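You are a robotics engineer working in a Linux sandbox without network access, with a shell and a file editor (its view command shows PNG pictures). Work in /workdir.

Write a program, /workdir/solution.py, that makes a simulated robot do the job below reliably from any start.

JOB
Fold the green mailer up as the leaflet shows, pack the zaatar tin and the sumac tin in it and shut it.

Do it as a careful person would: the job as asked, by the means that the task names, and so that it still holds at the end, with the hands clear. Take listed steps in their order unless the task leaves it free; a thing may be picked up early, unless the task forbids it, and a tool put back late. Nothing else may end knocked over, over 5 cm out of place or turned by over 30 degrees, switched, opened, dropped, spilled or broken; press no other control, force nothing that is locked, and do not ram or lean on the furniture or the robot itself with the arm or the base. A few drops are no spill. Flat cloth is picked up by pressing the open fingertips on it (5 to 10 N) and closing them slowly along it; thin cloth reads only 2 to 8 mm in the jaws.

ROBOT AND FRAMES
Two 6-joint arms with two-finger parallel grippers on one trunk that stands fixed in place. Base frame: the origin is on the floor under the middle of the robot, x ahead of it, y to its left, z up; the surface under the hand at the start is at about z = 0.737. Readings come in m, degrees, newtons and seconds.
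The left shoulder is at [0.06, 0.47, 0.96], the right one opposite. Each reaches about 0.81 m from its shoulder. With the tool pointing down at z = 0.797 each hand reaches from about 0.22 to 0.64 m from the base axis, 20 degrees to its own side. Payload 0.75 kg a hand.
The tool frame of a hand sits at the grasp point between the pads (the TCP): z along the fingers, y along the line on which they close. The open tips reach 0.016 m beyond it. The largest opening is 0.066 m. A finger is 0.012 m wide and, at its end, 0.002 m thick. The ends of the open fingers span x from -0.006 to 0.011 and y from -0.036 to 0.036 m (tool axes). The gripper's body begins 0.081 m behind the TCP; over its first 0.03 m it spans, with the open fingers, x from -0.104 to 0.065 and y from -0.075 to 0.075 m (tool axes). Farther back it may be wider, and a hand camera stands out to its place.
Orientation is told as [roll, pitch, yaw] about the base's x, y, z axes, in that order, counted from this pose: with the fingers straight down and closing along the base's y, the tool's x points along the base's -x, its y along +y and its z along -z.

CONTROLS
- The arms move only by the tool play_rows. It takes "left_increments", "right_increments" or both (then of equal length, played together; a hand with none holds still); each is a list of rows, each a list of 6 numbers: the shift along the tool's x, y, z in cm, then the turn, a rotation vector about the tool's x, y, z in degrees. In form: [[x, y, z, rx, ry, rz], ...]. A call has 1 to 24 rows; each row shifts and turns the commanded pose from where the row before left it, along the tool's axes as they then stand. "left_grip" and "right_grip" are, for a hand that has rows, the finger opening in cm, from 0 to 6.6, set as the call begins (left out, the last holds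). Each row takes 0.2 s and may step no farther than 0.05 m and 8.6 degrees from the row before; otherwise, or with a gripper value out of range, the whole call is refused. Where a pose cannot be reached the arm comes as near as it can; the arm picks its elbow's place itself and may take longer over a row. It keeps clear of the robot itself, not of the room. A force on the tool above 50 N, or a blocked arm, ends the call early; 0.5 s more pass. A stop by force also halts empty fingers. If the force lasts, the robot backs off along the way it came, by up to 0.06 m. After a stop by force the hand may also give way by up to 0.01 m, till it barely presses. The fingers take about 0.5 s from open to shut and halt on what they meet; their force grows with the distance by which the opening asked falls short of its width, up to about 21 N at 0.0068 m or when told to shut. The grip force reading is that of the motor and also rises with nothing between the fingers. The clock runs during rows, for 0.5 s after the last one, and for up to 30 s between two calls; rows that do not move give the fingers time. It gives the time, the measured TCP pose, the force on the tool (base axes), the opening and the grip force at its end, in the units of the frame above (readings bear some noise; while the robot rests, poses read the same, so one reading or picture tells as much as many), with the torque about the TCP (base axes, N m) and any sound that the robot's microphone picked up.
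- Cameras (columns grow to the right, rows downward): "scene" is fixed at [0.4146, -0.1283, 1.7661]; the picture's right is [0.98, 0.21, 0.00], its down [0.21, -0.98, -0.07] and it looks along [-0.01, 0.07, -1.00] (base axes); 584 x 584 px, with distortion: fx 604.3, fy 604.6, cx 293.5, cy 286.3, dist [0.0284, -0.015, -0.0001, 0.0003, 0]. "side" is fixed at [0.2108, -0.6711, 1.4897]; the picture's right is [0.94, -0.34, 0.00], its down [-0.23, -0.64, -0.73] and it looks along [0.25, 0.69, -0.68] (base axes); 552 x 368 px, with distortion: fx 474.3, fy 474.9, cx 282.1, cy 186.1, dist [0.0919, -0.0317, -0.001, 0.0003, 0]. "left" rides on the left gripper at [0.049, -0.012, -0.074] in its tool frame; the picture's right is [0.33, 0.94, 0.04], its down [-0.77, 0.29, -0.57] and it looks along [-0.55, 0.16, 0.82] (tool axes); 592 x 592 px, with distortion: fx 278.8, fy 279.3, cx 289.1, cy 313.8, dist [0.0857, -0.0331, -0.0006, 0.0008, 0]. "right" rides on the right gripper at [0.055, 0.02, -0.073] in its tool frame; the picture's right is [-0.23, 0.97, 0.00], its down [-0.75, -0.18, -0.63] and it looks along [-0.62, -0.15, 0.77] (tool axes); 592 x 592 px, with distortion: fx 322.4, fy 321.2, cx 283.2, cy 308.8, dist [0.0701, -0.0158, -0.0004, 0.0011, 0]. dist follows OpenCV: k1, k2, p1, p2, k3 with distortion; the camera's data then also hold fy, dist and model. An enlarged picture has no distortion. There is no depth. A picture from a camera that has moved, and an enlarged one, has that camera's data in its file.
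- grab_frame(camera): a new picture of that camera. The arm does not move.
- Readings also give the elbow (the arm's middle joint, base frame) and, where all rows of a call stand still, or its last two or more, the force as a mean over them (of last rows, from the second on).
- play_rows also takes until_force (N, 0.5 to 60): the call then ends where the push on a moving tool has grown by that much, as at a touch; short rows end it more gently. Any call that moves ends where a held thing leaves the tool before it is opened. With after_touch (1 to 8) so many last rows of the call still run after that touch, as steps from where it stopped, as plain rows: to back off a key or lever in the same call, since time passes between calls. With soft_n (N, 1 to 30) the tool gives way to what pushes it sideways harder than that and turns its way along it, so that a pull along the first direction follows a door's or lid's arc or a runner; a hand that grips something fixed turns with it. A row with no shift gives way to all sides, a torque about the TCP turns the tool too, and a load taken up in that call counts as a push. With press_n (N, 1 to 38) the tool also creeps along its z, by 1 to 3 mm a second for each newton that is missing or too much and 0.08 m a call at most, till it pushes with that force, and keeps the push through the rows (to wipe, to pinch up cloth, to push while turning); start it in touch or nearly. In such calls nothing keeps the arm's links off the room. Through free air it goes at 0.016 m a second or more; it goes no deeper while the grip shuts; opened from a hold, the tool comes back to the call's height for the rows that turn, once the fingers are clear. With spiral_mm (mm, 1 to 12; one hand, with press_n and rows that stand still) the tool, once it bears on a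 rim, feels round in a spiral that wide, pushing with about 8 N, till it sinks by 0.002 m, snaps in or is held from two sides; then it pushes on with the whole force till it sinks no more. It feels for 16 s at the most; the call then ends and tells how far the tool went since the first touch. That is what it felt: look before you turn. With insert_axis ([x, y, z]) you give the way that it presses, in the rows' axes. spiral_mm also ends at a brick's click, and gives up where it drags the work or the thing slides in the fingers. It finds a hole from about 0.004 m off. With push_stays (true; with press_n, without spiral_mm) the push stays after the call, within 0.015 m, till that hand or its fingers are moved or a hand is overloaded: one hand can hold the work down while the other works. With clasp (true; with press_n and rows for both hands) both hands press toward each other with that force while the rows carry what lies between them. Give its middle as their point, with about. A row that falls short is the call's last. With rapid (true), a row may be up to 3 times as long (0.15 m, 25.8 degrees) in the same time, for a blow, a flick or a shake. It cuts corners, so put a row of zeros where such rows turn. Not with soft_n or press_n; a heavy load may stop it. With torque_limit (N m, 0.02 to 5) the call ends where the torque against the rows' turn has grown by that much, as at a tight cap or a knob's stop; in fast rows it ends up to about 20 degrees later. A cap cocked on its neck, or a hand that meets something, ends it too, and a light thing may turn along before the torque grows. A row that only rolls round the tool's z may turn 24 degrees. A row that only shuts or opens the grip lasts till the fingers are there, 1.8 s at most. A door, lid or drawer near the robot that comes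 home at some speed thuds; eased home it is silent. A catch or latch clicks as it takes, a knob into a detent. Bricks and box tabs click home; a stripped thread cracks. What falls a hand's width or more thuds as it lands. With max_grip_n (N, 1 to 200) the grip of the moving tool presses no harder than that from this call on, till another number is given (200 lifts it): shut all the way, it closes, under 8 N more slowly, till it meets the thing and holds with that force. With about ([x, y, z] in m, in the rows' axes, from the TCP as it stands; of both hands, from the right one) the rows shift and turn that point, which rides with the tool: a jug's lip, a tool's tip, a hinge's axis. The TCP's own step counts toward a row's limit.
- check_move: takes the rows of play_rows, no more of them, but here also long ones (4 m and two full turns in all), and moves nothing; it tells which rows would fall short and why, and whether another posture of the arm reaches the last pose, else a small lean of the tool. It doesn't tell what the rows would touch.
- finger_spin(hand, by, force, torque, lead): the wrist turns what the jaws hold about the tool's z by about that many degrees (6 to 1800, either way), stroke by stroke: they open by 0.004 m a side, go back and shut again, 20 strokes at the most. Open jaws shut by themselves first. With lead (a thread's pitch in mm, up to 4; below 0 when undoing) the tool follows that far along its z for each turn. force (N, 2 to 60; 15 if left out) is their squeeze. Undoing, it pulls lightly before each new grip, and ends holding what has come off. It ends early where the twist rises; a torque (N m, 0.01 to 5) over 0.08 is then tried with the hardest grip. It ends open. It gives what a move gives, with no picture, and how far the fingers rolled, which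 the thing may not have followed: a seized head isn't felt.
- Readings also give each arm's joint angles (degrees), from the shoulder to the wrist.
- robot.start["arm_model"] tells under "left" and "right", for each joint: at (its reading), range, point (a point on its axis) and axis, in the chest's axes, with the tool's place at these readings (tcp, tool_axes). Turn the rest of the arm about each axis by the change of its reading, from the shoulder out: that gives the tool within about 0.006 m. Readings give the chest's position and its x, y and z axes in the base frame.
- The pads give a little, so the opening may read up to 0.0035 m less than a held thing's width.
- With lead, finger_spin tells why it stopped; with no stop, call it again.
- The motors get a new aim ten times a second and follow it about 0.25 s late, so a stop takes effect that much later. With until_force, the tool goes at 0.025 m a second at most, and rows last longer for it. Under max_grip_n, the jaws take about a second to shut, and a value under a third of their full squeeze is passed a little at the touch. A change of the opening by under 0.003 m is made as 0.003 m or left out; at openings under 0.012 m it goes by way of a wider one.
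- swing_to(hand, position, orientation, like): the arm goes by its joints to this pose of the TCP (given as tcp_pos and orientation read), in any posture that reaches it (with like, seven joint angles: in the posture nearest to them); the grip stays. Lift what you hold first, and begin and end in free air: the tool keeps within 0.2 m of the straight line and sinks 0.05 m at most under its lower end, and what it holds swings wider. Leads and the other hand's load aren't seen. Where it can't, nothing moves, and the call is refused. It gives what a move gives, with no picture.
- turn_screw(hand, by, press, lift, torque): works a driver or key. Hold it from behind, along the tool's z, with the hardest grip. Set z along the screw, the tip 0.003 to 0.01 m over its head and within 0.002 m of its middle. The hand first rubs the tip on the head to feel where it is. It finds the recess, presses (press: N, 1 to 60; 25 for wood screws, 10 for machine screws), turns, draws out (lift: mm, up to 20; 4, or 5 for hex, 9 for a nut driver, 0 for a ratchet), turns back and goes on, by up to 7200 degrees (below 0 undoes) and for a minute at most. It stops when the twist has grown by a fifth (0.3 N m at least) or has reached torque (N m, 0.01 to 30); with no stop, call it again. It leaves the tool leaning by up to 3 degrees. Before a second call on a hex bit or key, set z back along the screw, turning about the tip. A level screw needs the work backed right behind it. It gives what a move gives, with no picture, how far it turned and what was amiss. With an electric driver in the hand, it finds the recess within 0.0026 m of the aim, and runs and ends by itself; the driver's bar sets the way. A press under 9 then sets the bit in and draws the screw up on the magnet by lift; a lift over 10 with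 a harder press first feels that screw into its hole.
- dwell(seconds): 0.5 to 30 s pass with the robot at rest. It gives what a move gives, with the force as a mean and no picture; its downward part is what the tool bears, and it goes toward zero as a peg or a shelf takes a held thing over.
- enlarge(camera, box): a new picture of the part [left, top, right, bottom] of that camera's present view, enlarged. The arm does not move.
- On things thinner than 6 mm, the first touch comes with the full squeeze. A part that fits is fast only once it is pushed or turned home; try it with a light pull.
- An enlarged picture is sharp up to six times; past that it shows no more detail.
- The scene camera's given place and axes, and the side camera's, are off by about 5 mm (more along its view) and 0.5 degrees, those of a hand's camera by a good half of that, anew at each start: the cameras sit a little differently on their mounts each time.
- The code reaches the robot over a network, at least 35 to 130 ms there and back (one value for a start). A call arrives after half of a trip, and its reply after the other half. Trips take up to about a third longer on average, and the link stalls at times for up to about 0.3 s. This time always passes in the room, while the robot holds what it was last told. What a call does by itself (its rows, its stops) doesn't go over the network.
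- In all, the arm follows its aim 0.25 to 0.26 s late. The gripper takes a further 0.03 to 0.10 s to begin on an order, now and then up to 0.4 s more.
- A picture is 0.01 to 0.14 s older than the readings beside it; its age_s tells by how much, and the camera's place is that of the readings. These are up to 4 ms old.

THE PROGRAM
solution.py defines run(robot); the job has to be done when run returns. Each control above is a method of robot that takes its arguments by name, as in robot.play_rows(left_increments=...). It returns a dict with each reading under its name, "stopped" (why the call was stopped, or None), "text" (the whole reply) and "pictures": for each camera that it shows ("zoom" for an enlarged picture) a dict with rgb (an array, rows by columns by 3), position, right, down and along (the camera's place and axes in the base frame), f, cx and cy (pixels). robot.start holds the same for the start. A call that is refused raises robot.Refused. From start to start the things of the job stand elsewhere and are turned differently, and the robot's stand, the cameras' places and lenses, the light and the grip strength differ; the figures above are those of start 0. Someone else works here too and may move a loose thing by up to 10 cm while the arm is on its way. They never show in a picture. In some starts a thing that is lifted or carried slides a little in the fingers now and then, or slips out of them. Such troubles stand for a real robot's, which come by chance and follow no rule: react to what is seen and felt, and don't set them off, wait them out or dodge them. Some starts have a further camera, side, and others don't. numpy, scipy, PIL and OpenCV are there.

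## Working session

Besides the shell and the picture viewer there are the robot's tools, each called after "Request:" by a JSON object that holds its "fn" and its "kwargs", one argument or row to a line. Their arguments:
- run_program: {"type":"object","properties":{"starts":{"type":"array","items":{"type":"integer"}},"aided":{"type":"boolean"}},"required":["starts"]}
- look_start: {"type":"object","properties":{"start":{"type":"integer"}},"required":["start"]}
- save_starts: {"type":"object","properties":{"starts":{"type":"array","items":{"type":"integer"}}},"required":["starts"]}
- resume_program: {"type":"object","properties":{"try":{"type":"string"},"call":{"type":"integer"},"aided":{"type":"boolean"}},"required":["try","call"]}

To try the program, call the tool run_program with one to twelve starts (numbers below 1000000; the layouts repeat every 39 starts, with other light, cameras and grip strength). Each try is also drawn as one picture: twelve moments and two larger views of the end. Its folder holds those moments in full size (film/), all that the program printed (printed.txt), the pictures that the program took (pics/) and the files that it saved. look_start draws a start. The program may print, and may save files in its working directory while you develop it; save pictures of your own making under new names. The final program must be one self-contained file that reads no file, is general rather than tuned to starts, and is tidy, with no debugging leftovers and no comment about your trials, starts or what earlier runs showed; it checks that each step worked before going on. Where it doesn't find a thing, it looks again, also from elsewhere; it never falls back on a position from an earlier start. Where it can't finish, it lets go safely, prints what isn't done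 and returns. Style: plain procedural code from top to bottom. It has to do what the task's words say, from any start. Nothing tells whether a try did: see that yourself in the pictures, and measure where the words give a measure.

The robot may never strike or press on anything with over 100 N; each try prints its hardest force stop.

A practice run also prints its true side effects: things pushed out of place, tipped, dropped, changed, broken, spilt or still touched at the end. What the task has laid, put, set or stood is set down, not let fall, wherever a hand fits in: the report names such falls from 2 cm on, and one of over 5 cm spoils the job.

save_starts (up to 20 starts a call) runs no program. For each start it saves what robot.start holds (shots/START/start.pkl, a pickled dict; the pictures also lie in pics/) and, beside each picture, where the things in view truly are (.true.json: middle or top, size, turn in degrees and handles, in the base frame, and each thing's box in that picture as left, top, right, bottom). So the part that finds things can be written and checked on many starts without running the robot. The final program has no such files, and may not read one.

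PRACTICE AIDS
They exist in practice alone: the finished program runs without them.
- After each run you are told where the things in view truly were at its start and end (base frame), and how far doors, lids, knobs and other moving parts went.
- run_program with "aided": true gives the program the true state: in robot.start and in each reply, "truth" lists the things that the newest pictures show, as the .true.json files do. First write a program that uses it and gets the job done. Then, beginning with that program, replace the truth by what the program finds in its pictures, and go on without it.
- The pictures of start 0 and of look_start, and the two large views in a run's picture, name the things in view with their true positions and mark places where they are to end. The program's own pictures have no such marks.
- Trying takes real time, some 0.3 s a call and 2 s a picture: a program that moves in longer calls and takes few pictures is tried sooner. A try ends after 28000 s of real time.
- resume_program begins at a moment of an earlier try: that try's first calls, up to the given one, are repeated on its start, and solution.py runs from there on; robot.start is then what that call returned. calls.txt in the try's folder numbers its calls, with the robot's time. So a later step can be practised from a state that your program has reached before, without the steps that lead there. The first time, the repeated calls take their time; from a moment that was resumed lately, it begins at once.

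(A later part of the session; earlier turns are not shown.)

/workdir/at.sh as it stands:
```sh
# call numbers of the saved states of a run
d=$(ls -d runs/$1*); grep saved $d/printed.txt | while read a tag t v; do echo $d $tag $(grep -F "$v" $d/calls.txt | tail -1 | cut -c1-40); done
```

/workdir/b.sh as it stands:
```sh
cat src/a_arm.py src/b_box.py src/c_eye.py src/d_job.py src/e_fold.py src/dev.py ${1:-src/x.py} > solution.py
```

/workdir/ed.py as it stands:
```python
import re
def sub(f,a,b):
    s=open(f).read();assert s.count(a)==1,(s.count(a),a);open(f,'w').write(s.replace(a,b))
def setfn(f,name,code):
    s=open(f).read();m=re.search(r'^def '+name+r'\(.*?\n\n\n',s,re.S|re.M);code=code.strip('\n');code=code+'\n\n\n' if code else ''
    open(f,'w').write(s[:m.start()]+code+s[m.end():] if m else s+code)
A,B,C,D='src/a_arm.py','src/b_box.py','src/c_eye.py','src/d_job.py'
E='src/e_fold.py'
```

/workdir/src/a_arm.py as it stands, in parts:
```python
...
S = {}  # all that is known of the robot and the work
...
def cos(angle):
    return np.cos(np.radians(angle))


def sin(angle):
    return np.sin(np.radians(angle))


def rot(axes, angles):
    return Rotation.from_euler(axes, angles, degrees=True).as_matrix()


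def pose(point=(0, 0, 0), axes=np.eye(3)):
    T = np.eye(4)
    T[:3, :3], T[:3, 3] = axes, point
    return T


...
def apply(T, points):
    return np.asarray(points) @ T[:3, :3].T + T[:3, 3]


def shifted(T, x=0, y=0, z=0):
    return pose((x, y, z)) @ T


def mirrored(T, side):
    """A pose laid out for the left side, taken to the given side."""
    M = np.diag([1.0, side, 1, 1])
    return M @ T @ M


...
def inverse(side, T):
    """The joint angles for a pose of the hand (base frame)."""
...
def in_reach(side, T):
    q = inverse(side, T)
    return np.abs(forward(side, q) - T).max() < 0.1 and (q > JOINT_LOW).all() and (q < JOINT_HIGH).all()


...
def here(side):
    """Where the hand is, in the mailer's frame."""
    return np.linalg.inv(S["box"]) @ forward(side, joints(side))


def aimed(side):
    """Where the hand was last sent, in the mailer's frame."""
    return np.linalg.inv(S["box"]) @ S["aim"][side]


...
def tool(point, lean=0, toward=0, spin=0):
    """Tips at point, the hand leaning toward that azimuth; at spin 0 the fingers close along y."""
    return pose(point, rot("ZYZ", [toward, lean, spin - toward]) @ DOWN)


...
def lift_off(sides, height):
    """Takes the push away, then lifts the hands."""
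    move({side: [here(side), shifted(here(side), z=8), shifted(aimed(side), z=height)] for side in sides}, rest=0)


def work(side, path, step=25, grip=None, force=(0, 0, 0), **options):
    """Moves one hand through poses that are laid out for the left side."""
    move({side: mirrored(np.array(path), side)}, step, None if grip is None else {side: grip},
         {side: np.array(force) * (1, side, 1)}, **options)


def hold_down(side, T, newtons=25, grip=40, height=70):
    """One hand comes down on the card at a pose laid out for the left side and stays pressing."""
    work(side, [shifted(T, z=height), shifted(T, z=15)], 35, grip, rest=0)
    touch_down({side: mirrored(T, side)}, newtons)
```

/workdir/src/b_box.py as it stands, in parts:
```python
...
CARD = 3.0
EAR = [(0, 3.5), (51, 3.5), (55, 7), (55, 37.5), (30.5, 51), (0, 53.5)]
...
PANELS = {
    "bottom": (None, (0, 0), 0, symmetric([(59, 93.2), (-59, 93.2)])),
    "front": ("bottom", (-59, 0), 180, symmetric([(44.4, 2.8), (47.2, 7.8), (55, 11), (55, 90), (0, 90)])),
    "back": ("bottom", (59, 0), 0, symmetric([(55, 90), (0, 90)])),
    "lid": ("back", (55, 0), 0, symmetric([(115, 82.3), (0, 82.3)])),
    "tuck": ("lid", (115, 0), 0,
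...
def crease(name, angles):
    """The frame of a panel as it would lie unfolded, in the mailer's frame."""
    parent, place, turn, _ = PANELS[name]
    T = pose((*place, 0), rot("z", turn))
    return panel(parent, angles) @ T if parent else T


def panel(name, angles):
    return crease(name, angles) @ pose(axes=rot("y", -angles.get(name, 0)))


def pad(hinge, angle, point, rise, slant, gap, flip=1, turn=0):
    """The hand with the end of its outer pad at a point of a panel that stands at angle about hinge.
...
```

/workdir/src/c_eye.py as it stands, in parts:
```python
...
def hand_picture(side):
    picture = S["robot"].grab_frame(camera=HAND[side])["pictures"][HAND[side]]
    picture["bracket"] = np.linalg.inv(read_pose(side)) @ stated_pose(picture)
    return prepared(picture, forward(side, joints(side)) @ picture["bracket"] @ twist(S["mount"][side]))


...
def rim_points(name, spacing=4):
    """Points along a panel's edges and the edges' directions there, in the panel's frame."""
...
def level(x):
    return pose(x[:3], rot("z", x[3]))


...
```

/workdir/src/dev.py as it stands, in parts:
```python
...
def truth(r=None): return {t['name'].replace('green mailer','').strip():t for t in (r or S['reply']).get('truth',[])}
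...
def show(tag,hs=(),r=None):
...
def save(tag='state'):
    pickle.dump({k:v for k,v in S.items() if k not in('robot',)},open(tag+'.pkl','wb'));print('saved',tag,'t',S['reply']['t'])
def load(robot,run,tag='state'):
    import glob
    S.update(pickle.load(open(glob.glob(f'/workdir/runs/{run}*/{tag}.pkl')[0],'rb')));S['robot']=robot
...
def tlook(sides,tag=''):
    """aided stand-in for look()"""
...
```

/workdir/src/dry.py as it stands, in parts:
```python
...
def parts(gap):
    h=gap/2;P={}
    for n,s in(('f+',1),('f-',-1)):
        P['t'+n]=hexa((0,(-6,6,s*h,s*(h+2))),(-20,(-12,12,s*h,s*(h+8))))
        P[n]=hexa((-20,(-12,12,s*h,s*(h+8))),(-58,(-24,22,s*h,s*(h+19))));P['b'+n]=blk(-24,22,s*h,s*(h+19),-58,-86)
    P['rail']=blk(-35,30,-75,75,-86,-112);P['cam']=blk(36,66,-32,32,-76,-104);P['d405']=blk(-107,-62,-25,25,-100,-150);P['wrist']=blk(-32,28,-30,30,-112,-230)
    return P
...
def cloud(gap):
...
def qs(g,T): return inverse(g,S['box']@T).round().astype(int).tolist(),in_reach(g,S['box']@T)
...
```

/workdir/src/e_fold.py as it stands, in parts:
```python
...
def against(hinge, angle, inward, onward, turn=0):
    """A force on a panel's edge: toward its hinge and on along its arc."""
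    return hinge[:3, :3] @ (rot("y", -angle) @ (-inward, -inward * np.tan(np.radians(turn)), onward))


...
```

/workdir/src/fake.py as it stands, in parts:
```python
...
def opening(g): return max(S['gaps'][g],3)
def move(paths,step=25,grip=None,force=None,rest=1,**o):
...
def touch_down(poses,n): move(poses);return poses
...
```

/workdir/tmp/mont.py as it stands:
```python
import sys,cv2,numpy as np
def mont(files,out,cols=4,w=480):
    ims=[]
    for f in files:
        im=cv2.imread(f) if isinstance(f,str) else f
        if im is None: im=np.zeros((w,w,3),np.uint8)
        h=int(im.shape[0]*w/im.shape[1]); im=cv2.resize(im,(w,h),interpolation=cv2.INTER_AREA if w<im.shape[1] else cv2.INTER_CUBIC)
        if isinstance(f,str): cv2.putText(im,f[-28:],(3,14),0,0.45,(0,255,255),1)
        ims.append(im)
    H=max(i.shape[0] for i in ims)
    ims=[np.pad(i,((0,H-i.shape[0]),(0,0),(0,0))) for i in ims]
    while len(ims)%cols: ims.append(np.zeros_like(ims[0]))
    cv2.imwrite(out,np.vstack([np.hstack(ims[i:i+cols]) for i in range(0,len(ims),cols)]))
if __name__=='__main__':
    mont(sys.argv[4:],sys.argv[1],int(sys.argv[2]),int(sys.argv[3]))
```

Request:
{"fn": "resume_program", "kwargs": {
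  "try": "026_start27",
  "call": 147,
  "aided": true
}}

```text
start 27: the program ran to its end; ended at 194 s after 44 calls; force stops 0; side effects: parcel is still touched; picture: runs/033_start27/film.png
truly, at the start (base frame, m): green mailer middle [0.327, -0.068, 0.741], turned -85.0 degrees; zaatar tin middle [0.282, 0.284, 0.764], turned -113.0 degrees; green mailer inside top [0.331, -0.067, 0.742], turned -85.0 degrees; sumac tin middle [0.355, 0.295, 0.764], turned 153.0 degrees; green mailer front wall middle [0.241, -0.075, 0.741], turned to 0.0 degrees (shut 90.0, open 0.0); narrow beech board middle [0.328, 0.286, 0.744], turned 80.0 degrees; green mailer left outer wall middle [0.317, 0.053, 0.741], turned to -0.0 degrees (shut 90.0, open 0.0); green mailer left front ear middle [0.233, 0.041, 0.741], turned to -0.0 degrees (shut 90.0, open 0.0); green mailer back wall middle [0.414, -0.061, 0.741], turned to -0.0 degrees (shut 90.0, open 0.0); green mailer left wall top middle [0.315, 0.084, 0.741], turned to 0.0 degrees (shut 90.0, open 0.0); green mailer right front ear middle [0.252, -0.19, 0.741], turned to -0.0 degrees (shut 90.0, open 0.0); green mailer right outer wall middle [0.337, -0.188, 0.741], turned to -0.0 degrees (shut 90.0, open 0.0); green mailer left back ear middle [0.403, 0.055, 0.741], turned to 0.0 degrees (shut 90.0, open 0.0); green mailer left inner wall middle [0.312, 0.114, 0.741], turned to 0.0 degrees (shut 90.0, open 0.0); green mailer right wall top middle [0.34, -0.219, 0.741], turned to 0.0 degrees (shut 90.0, open 0.0); green mailer right back ear middle [0.422, -0.176, 0.741], turned to 0.0 degrees (shut 90.0, open 0.0)
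truly, at the end (base frame, m): green mailer middle [0.39, 0.004, 0.741], turned -89.0 degrees; zaatar tin middle [0.282, 0.285, 0.764], turned -112.0 degrees; green mailer inside top [0.394, 0.004, 0.742], turned -89.0 degrees; sumac tin middle [0.355, 0.298, 0.764], turned 155.0 degrees; green mailer left outer wall middle [0.388, 0.125, 0.741], turned to 0.1 degrees (shut 90.0, open 0.0); green mailer left back ear middle [0.469, 0.122, 0.755], turned to 0.0 degrees (shut 90.0, open 0.0); green mailer back wall middle [0.473, 0.006, 0.755], turned to 32.3 degrees (shut 90.0, open 0.0); green mailer left wall top middle [0.387, 0.156, 0.741], turned to -0.1 degrees (shut 90.0, open 0.0); green mailer left inner wall middle [0.387, 0.186, 0.741], turned to 0.1 degrees (shut 90.0, open 0.0); green mailer left front ear middle [0.303, 0.119, 0.741], turned to 0.0 degrees (shut 90.0, open 0.0); green mailer front wall middle [0.304, 0.003, 0.741], turned to 0.1 degrees (shut 90.0, open 0.0); green mailer left lid wing middle [0.544, 0.109, 0.801], turned to 0.0 degrees (shut 90.0, open 0.0); green mailer lid middle [0.545, 0.007, 0.8], turned to -0.3 degrees (shut 90.0, open 0.0); green mailer right front ear middle [0.307, -0.113, 0.741], turned to 0.0 degrees (shut 90.0, open 0.0); green mailer right wall top middle [0.393, -0.148, 0.741], turned to -0.1 degrees (shut 90.0, open 0.0); green mailer right outer wall middle [0.393, -0.117, 0.741], turned to 0.1 degrees (shut 90.0, open 0.0)
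truly, parts that move: green mailer front wall turns from 90 (shut) to 0 (open) degrees: 0 at the start, 0 to 9.7 on the way, 0.1 at the end; green mailer left outer wall turns from 90 (shut) to 0 (open) degrees: -0 at the start, -0 to 0.1 on the way, 0.1 at the end; green mailer left front ear turns from 90 (shut) to 0 (open) degrees: -0 at the start, -0 to -0 on the way, 0 at the end; green mailer back wall turns from 90 (shut) to 0 (open) degrees: -0 at the start, -0 to 32.3 on the way, 32.3 at the end; green mailer left wall top turns from 90 (shut) to 0 (open) degrees: 0 at the start, -0.1 to 0 on the way, -0.1 at the end; green mailer right front ear turns from 90 (shut) to 0 (open) degrees: -0 at the start, -0 to -0 on the way, 0 at the end; green mailer right outer wall turns from 90 (shut) to 0 (open) degrees: -0 at the start, -0 to 0.1 on the way, 0.1 at the end; green mailer left back ear turns from 90 (shut) to 0 (open) degrees: 0 at the start, 0 to 0 on the way, 0 at the end
LOOK held ([0, 0, 0], 0)
saved h t 172.1
('in', 6, -1, -1) box[-1,5,1,1,0] back=32 lid=-0
6 Re[0,0,0]F[-14,-7,1]  front=5
12 Re[1,-1,-1]F[-15,-6,0] box[-1,5,1,2,0] front=10
18 Re[28,-13,0]F[-4,-6,2] box[1,5,1,3,0] front=0
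24 Re[37,-18,-2]F[-5,-6,1] 
30 Re[35,-19,-1]F[2,4,-4] 
36 Re[35,-20,-2]F[0,0,-5] 
LOOK prised ([2, 1, 2], 0)
```

```bash
cd /workdir && sh at.sh 033; cat > src/x.py <<'E'
def run(robot):
    load(robot,'033','h');side=g=-1
    hinge=crease('front',{});reach,along=55,-50
    def ang(): return truth().get('front wall',{}).get('now')
    def e():
        d=(here(g)-aimed(g))[:3,3];p=apply(here(g),(0,26,0));q=apply(here(g),(0,-26,0));p=p if p[0]<q[0] else q
        a=ang();return f"{a}({d[0]:.1f},{d[1]:.1f},n{(p[2]-55*sin(a))/cos(a):.1f})"
    for N,k in ((5.5,.5),(4.5,.5),(5.5,1)):
        at=lambda angle,out,up=0:pad(hinge, angle, (reach + out, along, up), min(106,84 + angle*k), -4, 52, -1, 0)
        work(side, [shifted(at(0, 8), z=50), shifted(at(0, 8), z=9)], 35, 52)
        landed = touch_down({side: mirrored(at(0, 8, -1), side)}, 4)[side];dz=landed[2, 3] - at(0, 10)[2, 3];hand_picture(g)
        o=[N,k,e()]
        for f,d in ((6,-1),(7,0),(8,1),(9,2)):
            work(side, at(0, 0, dz), 3, force=against(hinge, 0, f, d))
            if (here(g)-aimed(g))[0,3]>-3: break
        o+=[f,e()];x=(here(g)-aimed(g))[0,3];reach-=x
        for f,d in ((2,-1),(2,-12),(N,-12),(N,0)):
            work(side, at(0, 0, dz), 3, force=against(hinge, 0, f, d));o+=[e()]
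        o+=['\n  ']
        for As in np.arange(2,37,2).reshape(-1,3):
            work(side, [at(a, 0,dz) for a in As], 10, force=[against(hinge, a, N, 2.5) for a in As],rest=0);o+=[e()]
            if (here(g)-aimed(g))[0,3]>7: break
        print(*o)
        work(side,[at(a,0,dz) for a in (As[-1],As[-1]*.7,As[-1]*.4)]+[at(As[-1]*.4,10)],5);show('rest')
        if ang()>4: break
    save('p')
E
sh b.sh
```

```text
runs/033_start27 h 159 172.1 s play_rows
```

Request:
{"fn": "resume_program", "kwargs": {
  "try": "033_start27",
  "call": 159,
  "aided": true
}}

```text
start 27: the program ran to its end; ended at 233 s after 89 calls; force stops 0; side effects: parcel is still touched; picture: runs/034_start27/film.png
truly, at the start (base frame, m): green mailer middle [0.327, -0.068, 0.741], turned -85.0 degrees; zaatar tin middle [0.282, 0.284, 0.764], turned -113.0 degrees; green mailer inside top [0.331, -0.067, 0.742], turned -85.0 degrees; sumac tin middle [0.355, 0.295, 0.764], turned 153.0 degrees; green mailer front wall middle [0.241, -0.075, 0.741], turned to 0.0 degrees (shut 90.0, open 0.0); narrow beech board middle [0.328, 0.286, 0.744], turned 80.0 degrees; green mailer left outer wall middle [0.317, 0.053, 0.741], turned to -0.0 degrees (shut 90.0, open 0.0); green mailer left front ear middle [0.233, 0.041, 0.741], turned to -0.0 degrees (shut 90.0, open 0.0); green mailer back wall middle [0.414, -0.061, 0.741], turned to -0.0 degrees (shut 90.0, open 0.0); green mailer left wall top middle [0.315, 0.084, 0.741], turned to 0.0 degrees (shut 90.0, open 0.0); green mailer right front ear middle [0.252, -0.19, 0.741], turned to -0.0 degrees (shut 90.0, open 0.0); green mailer right outer wall middle [0.337, -0.188, 0.741], turned to -0.0 degrees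 (shut 90.0, open 0.0); green mailer left back ear middle [0.403, 0.055, 0.741], turned to 0.0 degrees (shut 90.0, open 0.0); green mailer left inner wall middle [0.312, 0.114, 0.741], turned to 0.0 degrees (shut 90.0, open 0.0); green mailer right wall top middle [0.34, -0.219, 0.741], turned to 0.0 degrees (shut 90.0, open 0.0); green mailer right back ear middle [0.422, -0.176, 0.741], turned to 0.0 degrees (shut 90.0, open 0.0)
truly, at the end (base frame, m): green mailer middle [0.388, 0.005, 0.741], turned -90.0 degrees; zaatar tin middle [0.282, 0.286, 0.764], turned -112.0 degrees; green mailer inside top [0.392, 0.005, 0.742], turned -90.0 degrees; sumac tin middle [0.355, 0.298, 0.764], turned 154.0 degrees; green mailer front wall middle [0.302, 0.005, 0.744], turned to 6.9 degrees (shut 90.0, open 0.0); green mailer left outer wall middle [0.388, 0.126, 0.741], turned to 0.1 degrees (shut 90.0, open 0.0); green mailer right front ear middle [0.303, -0.111, 0.744], turned to 0.0 degrees (shut 90.0, open 0.0); green mailer left back ear middle [0.469, 0.121, 0.755], turned to 0.0 degrees (shut 90.0, open 0.0); green mailer back wall middle [0.47, 0.005, 0.755], turned to 32.2 degrees (shut 90.0, open 0.0); green mailer left wall top middle [0.388, 0.157, 0.741], turned to -0.1 degrees (shut 90.0, open 0.0); green mailer right outer wall middle [0.388, -0.116, 0.741], turned to 0.0 degrees (shut 90.0, open 0.0); green mailer left inner wall middle [0.388, 0.187, 0.741], turned to 0.1 degrees (shut 90.0, open 0.0); green mailer left front ear middle [0.303, 0.121, 0.744], turned to 0.0 degrees (shut 90.0, open 0.0); green mailer left lid wing middle [0.544, 0.107, 0.801], turned to 0.0 degrees (shut 90.0, open 0.0); green mailer right wall top middle [0.388, -0.147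, 0.741], turned to -0.1 degrees (shut 90.0, open 0.0); green mailer lid middle [0.542, 0.005, 0.8], turned to -0.3 degrees (shut 90.0, open 0.0)
truly, parts that move: green mailer front wall turns from 90 (shut) to 0 (open) degrees: 0 at the start, 0 to 25.1 on the way, 6.9 at the end; green mailer left outer wall turns from 90 (shut) to 0 (open) degrees: -0 at the start, -0 to 0.1 on the way, 0.1 at the end; green mailer left front ear turns from 90 (shut) to 0 (open) degrees: -0 at the start, -0 to -0 on the way, 0 at the end; green mailer back wall turns from 90 (shut) to 0 (open) degrees: -0 at the start, -0 to 32.2 on the way, 32.2 at the end; green mailer left wall top turns from 90 (shut) to 0 (open) degrees: 0 at the start, -0.1 to 0 on the way, -0.1 at the end; green mailer right front ear turns from 90 (shut) to 0 (open) degrees: -0 at the start, -0 to -0 on the way, 0 at the end; green mailer right outer wall turns from 90 (shut) to 0 (open) degrees: -0 at the start, -0 to -0 on the way, 0 at the end; green mailer left back ear turns from 90 (shut) to 0 (open) degrees: 0 at the start, 0 to 0 on the way, 0 at the end
5.5 0.5 0.0(0.1,-0.2,n-0.7) 6 -0.0(0.9,-0.9,n-0.6) -0.0(-0.6,-0.7,n-0.7) 0.0(-0.7,-0.9,n-0.7) -0.0(-0.2,-0.9,n-0.9) 0.1(-0.1,-0.7,n-0.9) 
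   3.6(-0.3,-0.5,n-0.9) 9.3(-0.5,-0.6,n-0.7) 14.0(-1.2,-0.7,n-0.8) 0.1(24.6,-10.7,n20.7)
rest box[-1,5,1,1,0] back=32 lid=-0
4.5 0.5 0.1(-0.1,0.0,n-0.8) 6 0.1(0.0,0.4,n-0.7) 0.1(-0.4,0.4,n-0.8) 0.1(-0.6,0.2,n-0.7) -0.0(-0.3,0.1,n-0.8) 0.1(-0.1,0.2,n-0.6) 
   4.8(-0.3,0.3,n-0.5) 10.9(-0.2,0.5,n-0.9) 0.1(17.2,-5.8,n14.8)
rest box[-1,5,1,2,0]
5.5 1 0.1(0.2,-0.1,n-0.8) 6 0.1(0.4,-0.4,n-0.8) 0.1(-0.4,-0.1,n-0.9) 0.1(-0.6,-0.3,n-0.9) 0.0(-0.3,-0.6,n-0.8) 0.1(0.1,-0.2,n-0.8) 
   4.6(-0.1,-0.0,n-1.0) 8.7(-0.6,0.2,n-1.0) 13.3(-1.3,-0.2,n-0.8) 22.9(-0.1,-0.4,n-0.8) 25.0(-1.5,-0.3,n-0.4) 6.9(25.2,-12.1,n20.1)
rest box[-1,6,1,2,0] front=7
saved p t 233.1
```

```bash
cd /workdir
cat > src/e_fold.py <<'E'
# ---------------------------------------------------------------- folding

def as_left(side):
    """The creases' angles, with those of this side standing for the left ones."""
    return {name if isinstance(name, str) else (name[0], name[1] * side): angle for name, angle in S["angles"].items()}


def against(hinge, angle, inward, onward, turn=0):
    """A force on a panel's edge: toward its hinge and on along its arc."""
    return hinge[:3, :3] @ (rot("y", -angle) @ (-inward, -inward * np.tan(np.radians(turn)), onward))


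def about(hinge, angle):
    return hinge @ pose(axes=rot("y", -angle)) @ np.linalg.inv(hinge)


def back_off(T, distance):
    return T @ pose((0, 0, -distance))


def prise_up(side, name, edge, slant, gap, flip, turn, rises, top, creep, push):
    """Lifts a panel that lies flat: a pad pushes on its edge and takes it up by friction.

    edge is the place on the edge, from the crease; it draws nearer by creep as the card bows.
    """
    hinge, (reach, along) = crease(name, as_left(side)), edge

    def at(angle, out):
        return pad(hinge, angle, (reach + out - creep * angle / top, along, height),
                   np.interp(angle, (0, top), rises), slant, gap, flip, turn)

    height = 6 * abs(sin(slant)) - CARD / 2
    work(side, [shifted(at(0, 9), z=80), shifted(at(0, 9), z=9)], 35, gap)
    height += np.clip(touch_down({side: mirrored(at(0, 9), side)}, 4)[side][2, 3] - at(0, 9)[2, 3], -3, 3)
    for inward, down in ((5, 2), (6, 1), (7, 0), (8, -1)):
        work(side, at(0, 0), 3, force=against(hinge, 0, inward, -down, turn))
        short = (mirrored(here(side), side) - at(0, 0))[:3, 3] @ hinge[:3, 0]
        if short < 3.5:
            break
    show(('in', inward, round(short), round(height)))  # DEV
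    reach += np.clip(short, -3, 3)
    for rising in np.array_split(np.arange(3, top + 1, 3),S.get('split',1)):  # DEV
        work(side, [at(a, 0) for a in rising], 10, force=[against(hinge, a, push, 1.5, turn) for a in rising], rest=0)
        show(rising[-1], [side])  # DEV
    sinking = np.linspace(top, top / 3, 5)[1:]
    work(side, [at(a, 0) for a in sinking], 8, force=[against(hinge, a, 2, 0, turn) for a in sinking], rest=0)
    work(side, [at(top / 3, 12), shifted(at(top / 3, 12), z=70)], 15, rest=0)


def push_over(side, name, edge, slant, gap, flip, turn, rises, goal, depth, newtons):
    """Sets a pad behind the raised edge of a panel and folds it to goal. Gives the way back."""
    hinge, (reach, along), start = crease(name, as_left(side)), edge, as_left(side)[name]
    depth = min(depth, reach * sin(start) - 3)

    def at(angle):
        share = np.clip((angle - rises[1] + 15) / 30, 0, 1)
        behind = pad(hinge, angle, (reach - depth * share, along, -CARD / 2), np.clip(angle, *rises), slant, gap, flip, turn)
        return back_off(behind, -depth * (1 - share))

    clear = pose(hinge[:3, 0] * 9)
    work(side, [shifted(clear @ at(start), z=80), shifted(clear @ back_off(at(start), depth), z=10)], 35, gap, rest=0)
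    work(side, [clear @ back_off(at(start), depth), clear @ at(start)], 8)
    folding = np.linspace(start, goal, 16)
    work(side, [at(a) for a in folding], 15,
         force=[against(hinge, a, np.interp(np.clip(a, *rises) - a, (15, 55), (0, 5)), newtons, turn) for a in folding])
    show('over', [side])  # DEV
    rest = 0.55 * goal - 10
    return [at(a) for a in np.linspace(goal, rest, 8)] + [clear @ back_off(at(rest), 60)]


def pinching(name, angle, place, slant, flip, angles):
    """The pose in which a hand holds a panel by its faces."""
    return pad(crease(name, angles), angle, (*place, 0), angle, slant, 0, flip)


def pinch(side, T):
    work(side, T, 8)
    work(side, T, grip=0, rest=4)
    show(('pinch', opening(side)), [side])  # DEV


def lift_by_ear(side, slant, flip):
    ear = ("front ear", 1)
    push_over(side, ear, (55, 22), slant, 28, flip, 0, (58, 58), 56, 18, 2)
    held = pinching(ear, 58, (20, 28), slant, flip, as_left(side))
    pinch(side, held)
    hinge = crease("front", {})
    for part in np.array_split(np.arange(3, 49, 3),S.get('split',1)):  # DEV
        work(side, [about(hinge, a) @ held for a in part], force=[against(hinge, a, 0, 3) for a in part])
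        show(part[-1], [side])  # DEV
    work(side, [about(hinge, a) @ held for a in (42, 36, 30, 26)])
    work(side, about(hinge, 26) @ held, grip=28, rest=2)
    work(side, back_off(about(hinge, 26) @ held, 70), 12, rest=0)


E
cat > tmp/t2.py <<'E'
exec(open('src/fake.py').read())
S['box']=level((390,0,742,0));A=S['angles'];A['back']=85
VIEW=tool((-40,150,140),10,128,-52)
hold_down(-1,tool((-25,40,4),27,90,90),30);print(qs(-1,aimed(-1)))
ear=('front ear',1)
for fl,sl in((1,8),(-1,0)):
  print('--');A['front']=0;A[ear]=0
  prise_up(1,ear,(55,21),0,40,fl,0,(82,104),45,0,5);print(qs(1,aimed(1)))
  work(1,VIEW)
  A[ear]=22;S['skip']=(ear,)
  lift_by_ear(1,sl,fl);print(qs(1,aimed(1)));work(1,VIEW);S['skip']=('front',);A['front']=22;A[ear]=32
  push_over(1,'front',(55,-58),-8,44,1,0,(82,90),86,12,6);print(qs(1,aimed(1)));A['front']=90
  pinch(1,pinching('front',90,(25,-52),-20,1,{}));print(qs(1,aimed(1)))
  work(1,[back_off(aimed(1),80),VIEW]);S['skip']=()
E
python tmp/t2.py
```

```text
([47, 40, 95, 39, 30, 106], np.True_)
--
5 prise_up R:hand=(21,cam,14)
([-53, 23, 102, 0, 55, -52], np.True_)
12 pinch Lnear=(0,[-50,27,124,-94,13,38],0)
14 lift_by_ear L:bearL=(5,d405,15)
([-34, 24, 110, -47, 51, -11], np.True_)
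19 push_over R:hand=(23,cam,1) L:plat=(23,rail,1)
20 push_over L:plat=(21,rail,0) R:hand=(16,cam,1)
21 push_over R:hand=(9,cam,1)
([-54, 35, 89, -2, 46, -143], np.True_)
22 pinch R:fearR=(0,bf-,0) R:hand=(22,cam,0)
23 pinch L:fearL=(6,f+,0) R:fearR=(0,bf-,0) R:hand=(26,cam,0)
([-52, 34, 99, -23, 33, -124], np.True_)
24  R:fearR=(0,bf-,0)
--
25 prise_up L:plat=(22,d405,1)
26 touch_down L:plat=(18,d405,0)
28 prise_up L:plat=(19,d405,0) R:hand=(21,cam,14)
29 prise_up L:plat=(27,d405,3)
30 prise_up L:plat=(29,d405,0)
([-53, 22, 103, 0, 55, 127], np.True_)
32 push_over LREACH=(0,[-42,16,124,-55,29,-176],1) L:plat=(23,d405,1)
33 push_over L:plat=(17,d405,1)
34 push_over L:plat=(17,d405,0)
35 pinch L:plat=(11,d405,0)
37 lift_by_ear L:plat=(16,d405,0) LREACH=(0,[-38,36,105,-55,51,175],7) L:bearL=(7,cam,15)
38 lift_by_ear LREACH=(0,[-38,36,104,-54,53,174],3)
39 lift_by_ear LREACH=(0,[-38,36,104,-54,53,174],0)
([-31, 29, 104, -48, 61, 170], np.True_)
42 push_over R:hand=(23,cam,1) L:plat=(23,rail,1)
43 push_over L:plat=(21,rail,0) R:hand=(16,cam,1)
44 push_over R:hand=(9,cam,1)
([-54, 35, 89, -2, 46, -143], np.True_)
45 pinch R:fearR=(0,bf-,0) R:hand=(22,cam,0)
46 pinch L:fearL=(6,f+,0) R:fearR=(0,bf-,0) R:hand=(26,cam,0)
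([-52, 34, 99, -23, 33, -124], np.True_)
47  R:fearR=(0,bf-,0)
```

```bash
cd /workdir && python - <<'E'
from ed import *
sub(E,'(58, 58), 56, 18','(62, 62), 60, 18');sub(E,'ear, 58, (20','ear, 62, (20');sub(E,'arange(3, 49, 3)','arange(3, 46, 3)')
E
cat > src/x.py <<'E'
VIEW=tool((-40,150,140),10,128,-52)
def look(g,tag=''):
    work(g,VIEW,40,66,rest=2);tlook([g],tag)
def run(robot):
    load(robot,'026','a');g=-1;S['split']=3;ear=('front ear',1)
    hold_down(-g,tool((-5,180,4),28,90,-90))
    work(g,push_over(g,'back',(158,98),25,40,1,10,(80,92),150,20,2),20);look(g,'pushed')
    lift_off([-g],110);work(-g,tool((-30,150,120),27,90,90),40)
    hold_down(-g,tool((-18,46,4),27,90,90),30,24);look(g,'held');save('h')
    prise_up(g,ear,(55,21),0,40,1,0,(82,104),45,0,5);look(g,'prised');save('p')
    if as_left(g)[ear]<6: return
    lift_by_ear(g,8,1);look(g,'lifted');save('l')
    if S['angles']['front']<8: return
    push_over(g,'front',(55,-62),-8,44,1,0,(82,90),86,12,5)
    pinch(g,pinching('front',90,(25,-52),-20,1,{}));work(g,pinching('front',90,(25,-52),-20,1,{}),force=(0,0,-20))
    lift_off([-g],100);look(-g,'pinched');save('w')
E
sh b.sh
```

```text
(no output)
```

Request:
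{"fn": "resume_program", "kwargs": {
  "try": "026_start27",
  "call": 147,
  "aided": true
}}

```text
start 27: the program ran to its end; ended at 280 s after 112 calls; force stops 0; side effects: parcel front is still touched; picture: runs/035_start27/film.png
truly, at the start (base frame, m): green mailer middle [0.327, -0.068, 0.741], turned -85.0 degrees; zaatar tin middle [0.282, 0.284, 0.764], turned -113.0 degrees; green mailer inside top [0.331, -0.067, 0.742], turned -85.0 degrees; sumac tin middle [0.355, 0.295, 0.764], turned 153.0 degrees; green mailer front wall middle [0.241, -0.075, 0.741], turned to 0.0 degrees (shut 90.0, open 0.0); narrow beech board middle [0.328, 0.286, 0.744], turned 80.0 degrees; green mailer left outer wall middle [0.317, 0.053, 0.741], turned to -0.0 degrees (shut 90.0, open 0.0); green mailer left front ear middle [0.233, 0.041, 0.741], turned to -0.0 degrees (shut 90.0, open 0.0); green mailer back wall middle [0.414, -0.061, 0.741], turned to -0.0 degrees (shut 90.0, open 0.0); green mailer left wall top middle [0.315, 0.084, 0.741], turned to 0.0 degrees (shut 90.0, open 0.0); green mailer right front ear middle [0.252, -0.19, 0.741], turned to -0.0 degrees (shut 90.0, open 0.0); green mailer right outer wall middle [0.337, -0.188, 0.741], turned to -0.0 degrees (shut 90.0, open 0.0); green mailer left back ear middle [0.403, 0.055, 0.741], turned to 0.0 degrees (shut 90.0, open 0.0); green mailer left inner wall middle [0.312, 0.114, 0.741], turned to 0.0 degrees (shut 90.0, open 0.0); green mailer right wall top middle [0.34, -0.219, 0.741], turned to 0.0 degrees (shut 90.0, open 0.0); green mailer right back ear middle [0.422, -0.176, 0.741], turned to 0.0 degrees (shut 90.0, open 0.0)
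truly, at the end (base frame, m): green mailer middle [0.385, 0.003, 0.741], turned -91.0 degrees; zaatar tin middle [0.282, 0.285, 0.764], turned -112.0 degrees; green mailer inside top [0.389, 0.003, 0.742], turned -91.0 degrees; sumac tin middle [0.355, 0.297, 0.764], turned 154.0 degrees; green mailer right front ear middle [0.338, -0.108, 0.767], turned to 33.8 degrees (shut 90.0, open 0.0); green mailer front wall middle [0.325, 0.004, 0.768], turned to 87.7 degrees (shut 90.0, open 0.0); green mailer right outer wall middle [0.383, -0.118, 0.741], turned to 0.2 degrees (shut 90.0, open 0.0); green mailer right wall top middle [0.383, -0.149, 0.741], turned to -0.1 degrees (shut 90.0, open 0.0); green mailer left front ear middle [0.326, 0.12, 0.767], turned to 0.1 degrees (shut 90.0, open 0.0); green mailer back wall middle [0.454, 0.002, 0.767], turned to 68.8 degrees (shut 90.0, open 0.0); green mailer right back ear middle [0.452, -0.114, 0.765], turned to -1.1 degrees (shut 90.0, open 0.0); green mailer right inner wall middle [0.383, -0.179, 0.741], turned to 0.1 degrees (shut 90.0, open 0.0); green mailer left lid wing middle [0.483, 0.104, 0.848], turned to 0.0 degrees (shut 90.0, open 0.0); green mailer left wall top middle [0.386, 0.155, 0.741], turned to -0.2 degrees (shut 90.0, open 0.0); green mailer left inner wall middle [0.387, 0.185, 0.741], turned to 0.2 degrees (shut 90.0, open 0.0); green mailer left outer wall middle [0.386, 0.124, 0.741], turned to 0.1 degrees (shut 90.0, open 0.0)
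truly, parts that move: green mailer front wall turns from 90 (shut) to 0 (open) degrees: 0 at the start, 0 to 88.1 on the way, 87.7 at the end; green mailer left outer wall turns from 90 (shut) to 0 (open) degrees: -0 at the start, -1.2 to 0.1 on the way, 0.1 at the end; green mailer left front ear turns from 90 (shut) to 0 (open) degrees: -0 at the start, -0 to 0.1 on the way, 0.1 at the end; green mailer back wall turns from 90 (shut) to 0 (open) degrees: -0 at the start, -0 to 70 on the way, 68.8 at the end; green mailer left wall top turns from 90 (shut) to 0 (open) degrees: 0 at the start, -0.2 to 0.3 on the way, -0.2 at the end; green mailer right front ear turns from 90 (shut) to 0 (open) degrees: -0 at the start, -0 to 61.9 on the way, 33.8 at the end; green mailer right outer wall turns from 90 (shut) to 0 (open) degrees: -0 at the start, -0 to 0.3 on the way, 0.2 at the end; green mailer left back ear turns from 90 (shut) to 0 (open) degrees: 0 at the start, -5.4 to 0 on the way, -1.1 at the end
over Re[3,0,1]F[4,2,4] box[-2,5,1,1,0] lid=17 bearL=-5 wingR=8
LOOK pushed ([-1, 1, 0], 0)
LOOK held back=70 lid=4 ([0, 0, 0], 0)
saved h t 205.1
('in', 5, -1, -1) box[-2,4,1,1,0] back=70 bearL=-1 bearR=-1
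15 Re[-1,0,-1]F[-5,-14,2]  fearR=13
30 Re[-2,0,-1]F[-6,-13,4]  fearR=28
45 Re[-2,0,0]F[-6,-13,6]  fearR=44
LOOK prised fearR=13 ([-1, 0, 0], 0)
saved p t 225.7
over Re[0,3,0]F[0,1,-6] box[-1,4,1,1,0] fearR=61
('pinch', 1.6) Re[1,1,1]F[-3,-4,5] box[-1,5,1,1,0]
15 Re[1,1,0]F[-7,-6,3]  front=15
30 Re[1,1,0]F[-6,-2,-3]  front=30
45 Re[1,0,0]F[-8,-3,-2]  front=45
LOOK lifted fearR=34 front=20 ([0, 1, 0], 0)
saved l t 253.1
over Re[2,2,-1]F[-9,-4,0] box[-1,4,1,1,0] front=88 fearR=34
('pinch', 2.0) Re[-2,2,-2]F[2,7,-4]  front=87
LOOK pinched front=88 back=69 ([-1, -2, 0], 0)
saved w t 280.0
```

```bash
cd /workdir && sh at.sh 035; cd runs/035_start27/pics; ls *.png | tr '\n' ' '; python ../../../tmp/mont.py /workdir/tmp/m.png 3 480 $(ls *.png | tail -6)
```

```text
runs/035_start27 h 185 205.1 s play_rows
runs/035_start27 p 209 225.7 s play_rows
runs/035_start27 l 235 253.1 s play_rows
runs/035_start27 w 257 280.0 s play_rows
197_right.png 198_zoom.png 216_right.png 217_zoom.png 242_right.png 243_zoom.png 270_right.png 271_zoom.png 294_left.png 295_zoom.png 
```

View /workdir/tmp/m.png

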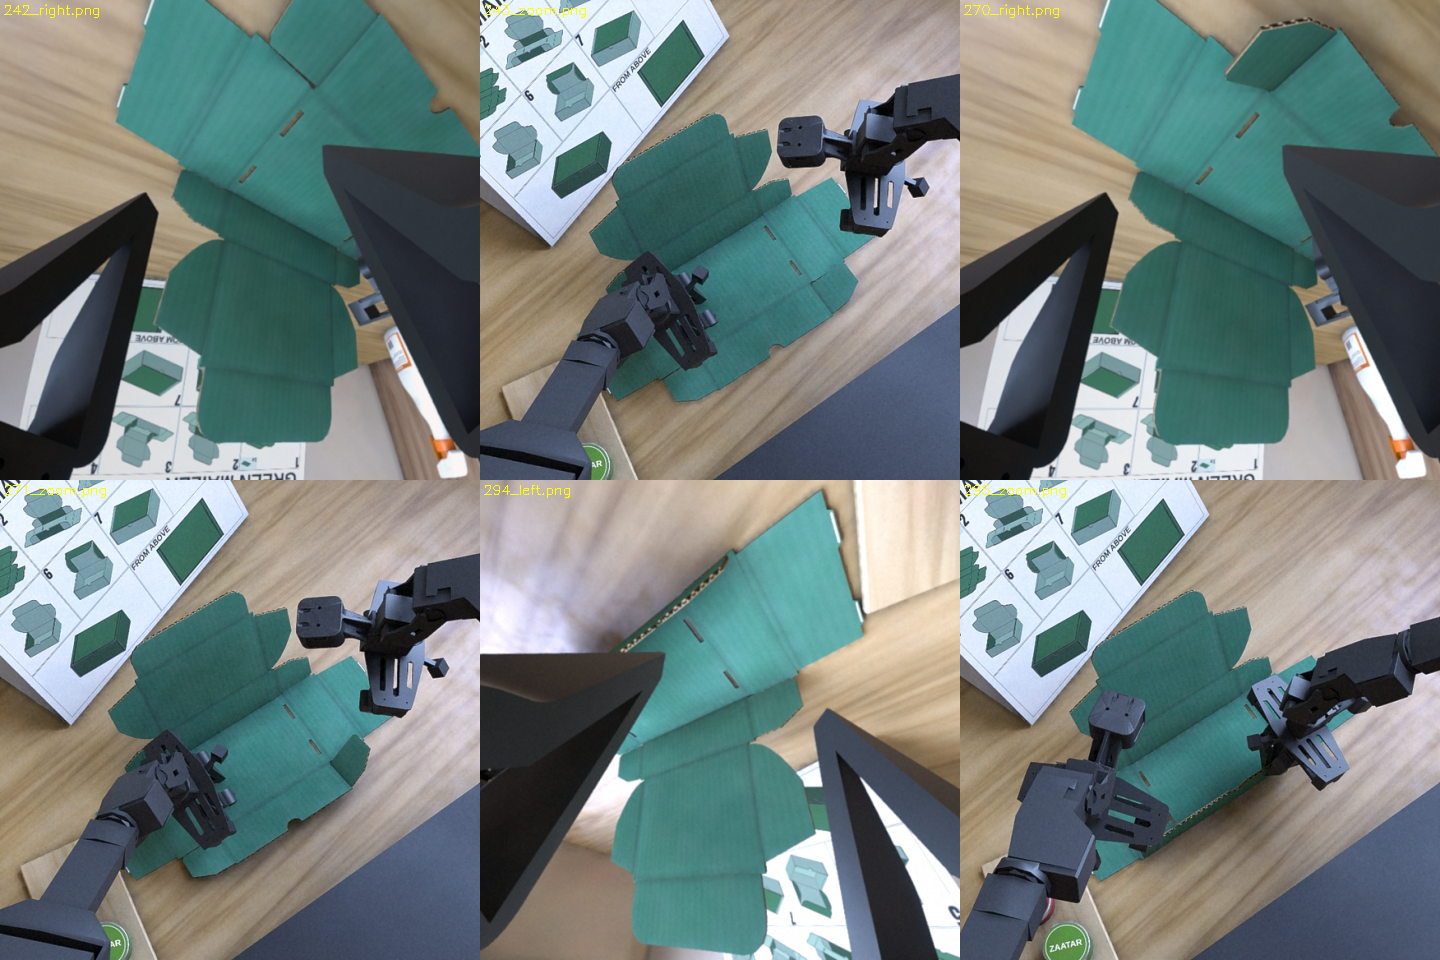

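```bash
cd /workdir && python - <<'E'
from ed import *
sub(E,'np.linspace(top, top / 3, 5)[1:]','np.linspace(top, top / 2, 5)[1:]');sub(E,'[at(top / 3, 12), shifted(at(top / 3, 12), z=70)]','[at(top / 2, 12), shifted(at(top / 2, 12), z=70)]')
setfn(E,'sweep_ear','''
def sweep_ear(side, wall):
    """The shut fingers take an ear of a standing wall round, far enough for it to spring back to square."""
    name, angles = (wall + " ear", 1), as_left(side)
    sign, sway, leans, towards, heights = S['ears'][wall]

    def at(angle):
        hinge = crease(name, {wall: angles[wall] + sway * max(0, cos(angle)) * (angle > start)})
        lean, toward, height = (np.interp(angle, (20, 120), ends) for ends in (leans, towards, heights))
        return tool(apply(hinge, rot("y", -angle) @ (40, sign * height, -5)), lean, toward, toward + 180)

    start = angles.get(name, 0) - 20
    work(side, [back_off(at(start), 90), back_off(at(start), 35)], 35, 0, rest=0)
    work(side, [at(a) for a in np.linspace(start, 150, 22)], 12)
    show('swept', [side])  # DEV
    work(side, [at(a) for a in np.linspace(150, 62, 9)] + [back_off(at(62), 90)], 20, rest=0)
''')
E
cat > tmp/t2.py <<'E'
exec(open('src/fake.py').read())
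S['box']=level((387,0,742,0));A=S['angles'];A['front']=90
VIEW=tool((-40,150,140),10,128,-52)
S['aim'][-1]=S['box']@mirrored(pinching('front',90,(25,-52),-20,1,{}),-1);S['gaps'][-1]=3;S['skip']=('front',('front ear',-1),('front ear',1),('back ear',1));work(1,VIEW)
S['lim']=12
for b in (69,80):
  A['back']=b;print('--',b)
  for le,to in (((36,28),(65,150)),((45,28),(70,160))):
    S['ears']={'front':(1,0,(18,18),(110,110),(25,25)),'back':(-1,8,le,to,(20,14))}
    sweep_ear(1,'back');work(1,VIEW)
  sweep_ear(1,'front');work(1,VIEW)
E
python tmp/t2.py
```

```text
-- 69
2 sweep_ear L:wingL=(-1,d405,0) Lnear=(0,[-48,33,104,4,13,-5],15) R:hand=(13,cam,21)
3 sweep_ear R:hand=(13,cam,0) Lnear=(0,[-46,32,105,-13,13,17],5)
6 sweep_ear L:wingL=(3,d405,0) Lnear=(0,[-50,33,105,31,13,-42],15) LREACH=(0,[-45,32,110,-35,6,40],13) R:hand=(8,cam,21)
7 sweep_ear R:hand=(8,cam,0) Lnear=(0,[-40,32,111,-75,13,92],7) LREACH=(0,[-44,31,110,-43,7,49],6)
10 sweep_ear R:hand=(1,cam,21)
11 sweep_ear R:hand=(1,cam,0)
-- 80
14 sweep_ear L:wingL=(-1,d405,0) L:lid=(-1,d405,20) Lnear=(0,[-48,33,105,5,12,-7],15) R:hand=(12,cam,20) L:tuck=(2,d405,21)
15 sweep_ear L:lid=(-1,d405,0) L:tuck=(2,d405,0) L:wingL=(10,rail,0) R:hand=(12,cam,0) Lnear=(0,[-43,33,107,-41,14,56],6)
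18 sweep_ear L:wingL=(5,d405,4) Lnear=(0,[-51,34,106,35,13,-46],15) LREACH=(0,[-48,33,108,19,7,-22],14) R:hand=(7,cam,21) L:lid=(-1,d405,20) L:tuck=(2,d405,21)
19 sweep_ear L:lid=(-1,d405,0) L:tuck=(2,d405,0) R:hand=(7,cam,0) L:wingL=(7,d405,2) Lnear=(0,[-41,32,112,-80,13,98],7) LREACH=(0,[-45,32,111,-51,5,57],6)
22 sweep_ear R:hand=(1,cam,21)
23 sweep_ear R:hand=(1,cam,0)
```

```bash
cd /workdir && cat > tmp/t3.py <<'E'
exec(open('src/fake.py').read())
S['box']=level((387,0,742,0))
Hd=mirrored(pinching('front',90,(25,-60),-26,1,{}),-1);tree=cKDTree(apply(Hd,cloud(3)[0]))
c,lab=cloud(0);k=np.random.default_rng(0).random(len(c))<.5;k&=~np.char.startswith(lab,'t');c=np.vstack([c[k]]+[v for n,v in parts(0).items() if n[0]!='t'])
def dense(n,A):
    o=np.array(PANELS[n][3],'f');g=np.mgrid[0:120:5,-110:111:5].reshape(2,-1).T;g=np.array([p for p in g if cv2.pointPolygonTest(o,(float(p[0]),float(p[1])),False)>=0])
    return apply(panel(n,A),np.vstack([np.c_[g,g[:,0]*0],rim_points(n)[0]]))
Es=(-20,15,45,80,115,150);O=[(l,t,s) for l in(0,15,25,35,45,52) for t in (range(30,211,20) if l else [0]) for s in range(-200,131,30)]
tab=np.zeros((len(O),len(Es)))
for j,e in enumerate(Es):
    A={'back':{-20:69,15:80,45:80,80:76}.get(e,72),'front':90,('front ear',1):0}
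    ob=cKDTree(np.vstack([dense(n,A) for n in('lid','tuck',('wing',1),'front',('front ear',1))]))
    p=apply(crease(('back ear',1),A),rot('y',-e)@(np.interp(e,(30,100),(45,40)),-np.interp(e,(30,100),(24,16)),-5))
    for i,o in enumerate(O):
        T=tool(p,*o);q=inverse(1,S['box']@T)
        if not in_reach(1,S['box']@T): tab[i,j]=-9;continue
        P=apply(T,c);tab[i,j]=min(ob.query(P,distance_upper_bound=40)[0].min()-2,tree.query(P,distance_upper_bound=60)[0].min()-15,P[:,2].min()+3,(q[4]-8)*2,(69-q[1])*4,174-abs(q[5]))
for name,js in(('all',range(6)),('first',range(3)),('first4',range(4)),('last',range(2,6)),('last5',range(1,6))):
    m=tab[:,list(js)].min(1);print(name)
    for i in np.argsort(-m)[:5]: print('  ',O[i],tab[i].round())
E
time python tmp/t3.py
```

```text
all
   (45, 110, 130) [12. 21. 23. 19. 23.  9.]
   (45, 110, 40) [19. 25. 26. 20. 13.  8.]
   (45, 90, 10) [10. 15.  7. 18.  8.  8.]
   (52, 110, 40) [ 6. 16. 18. 18.  9.  9.]
   (52, 90, 10) [ 8. 18. 20. 18. 18.  6.]
first
   (45, 110, -20) [23. 32. 29. 17.  8. -1.]
   (45, 110, -80) [22. 29. 30. 23. 13. -0.]
   (45, 110, -50) [20. 25. 25. 23.  7.  5.]
   (45, 110, 70) [20. 28. 22. 25. 13. -1.]
   (45, 110, 40) [19. 25. 26. 20. 13.  8.]
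first4
   (45, 110, -80) [22. 29. 30. 23. 13. -0.]
   (45, 110, -50) [20. 25. 25. 23.  7.  5.]
   (45, 110, 70) [20. 28. 22. 25. 13. -1.]
   (45, 110, 40) [19. 25. 26. 20. 13.  8.]
   (45, 110, -200) [18. 21. 21. 24. 14.  1.]
last
   (25, 170, 130) [-1. -0. 14. 24. 23. 15.]
   (25, 150, -140) [-0.  0. 12. 24. 22. 12.]
   (25, 170, 70) [-1.  0. 12. 21. 22. 12.]
   (25, 170, -200) [-1.  1. 11. 28. 26. 11.]
   (35, 170, -170) [-1.  9. 25. 23. 18. 11.]
last5
   (35, 170, -170) [-1.  9. 25. 23. 18. 11.]
   (45, 110, 130) [12. 21. 23. 19. 23.  9.]
   (52, 110, 40) [ 6. 16. 18. 18.  9.  9.]
   (35, 170, -200) [ 3. 13. 14. 17. 16.  8.]
   (45, 110, 40) [19. 25. 26. 20. 13.  8.]
real	0m8.713s
user	0m8.737s
sys	0m0.044s
```

```bash
cd /workdir && python - <<'E'
from ed import *
setfn(E,'sweep_ear','''
def sweep_ear(side, wall):
    """The shut fingers take an ear of a standing wall round, far enough for it to spring back to square."""
    name, angles = (wall + " ear", 1), as_left(side)
    # the ear's angle, how far the wall gives, the tips' place on the ear, and the hand's lean, azimuth and spin
    stations = np.array({"front": [(0, 0, 42, 25, 15, 90, -160), (150, 0, 40, 25, 15, 90, -160)],
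                         "back": [(-20, 0, 45, -24, 45, 105, -80), (40, 8, 44, -23, 45, 105, -80), (65, 5, 42, -20, 31, 108, -95),
                                  (90, 2, 40, -16, 19, 135, -120), (150, 0, 40, -14, 24, 170, -160)]}[wall])

    def at(angle):
        gives, reach, along, *posture = (np.interp(angle, stations[:, 0], column) for column in stations.T[1:])
        return tool(apply(crease(name, {wall: angles[wall] + gives}), rot("y", -angle) @ (reach, along, -5)), *posture)

    start = angles.get(name, 0) - 20
    work(side, [back_off(at(start), 100), back_off(at(start), 35)], 35, 0, rest=0)
    work(side, [at(a) for a in np.linspace(start, 150, 22)], 12)
    show('swept', [side])  # DEV
    work(side, [at(a) for a in np.linspace(150, 65, 9)] + [back_off(at(65), 100)], 20, rest=0)
''')
setfn(E,'hold_front','''
def hold_front(side):
    """This hand takes the upright front wall by its faces and presses the mailer down; the other lets go."""
    T = pinching("front", 90, (25, -54), -22, 1, {})
    work(side, [shifted(T, y=40, z=110), shifted(T, z=42)], 35, 24, rest=0)
    pinch(side, T)
    work(side, T, force=(0, 0, -20))
    let_go(-side, 24)
''')
setfn(E,'let_go','''
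def let_go(side, gap):
    move({side: here(side)}, rest=0)
    move({side: aimed(side)}, grip={side: gap}, rest=2)
    move({side: [shifted(aimed(side), z=40), shifted(aimed(side), y=50 * side, z=110)]}, 15, rest=0)
''')
E
cat > tmp/t2.py <<'E'
exec(open('src/fake.py').read())
S['box']=level((387,0,742,0));A=S['angles'];A['front']=90
VIEW=tool((-10,135,150),8,-60,-80)
S['aim'][-1]=S['box']@mirrored(pinching('front',90,(25,-52),-20,1,{}),-1);S['gaps'][-1]=3;S['skip']=('front',('front ear',-1),('front ear',1),('back ear',1));work(1,VIEW)
S['lim']=12
for b in (69,80):
  A['back']=b;print('--',b)
  sweep_ear(1,'front');work(1,VIEW)
  sweep_ear(1,'back');work(1,VIEW)
A['front ear',1]=88;A['front ear',-1]=34;S['skip']=('front',);hold_front(1);work(-1,VIEW)
E
python tmp/t2.py
```

```text
-- 69
2 sweep_ear R:hand=(9,cam,21)
3 sweep_ear R:hand=(9,cam,0)
6 sweep_ear R:hand=(6,cam,21)
7 sweep_ear R:hand=(6,cam,0)
-- 80
10 sweep_ear R:hand=(9,cam,21)
11 sweep_ear R:hand=(9,cam,0)
14 sweep_ear L:wingL=(-1,rail,13) R:hand=(2,cam,21) L:lid=(4,cam,21)
15 sweep_ear L:lid=(4,cam,0) L:wingL=(-1,rail,6) R:hand=(2,cam,0)
17 hold_front R:fearR=(6,f-,0) L:tuck=(9,d405,0)
18 pinch R:fearR=(6,f-,0) L:fearL=(4,f-,0) R:hand=(27,cam,0)
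19 pinch L:fearL=(3,f+,0) R:fearR=(6,f-,0) R:hand=(27,cam,0)
22 let_go L:fearL=(3,f+,0) R:hand=(27,cam,0)
23 let_go L:fearL=(3,f+,0) R:hand=(29,cam,0)
24  L:fearL=(3,f+,0) R:tuck=(11,d405,0)
```

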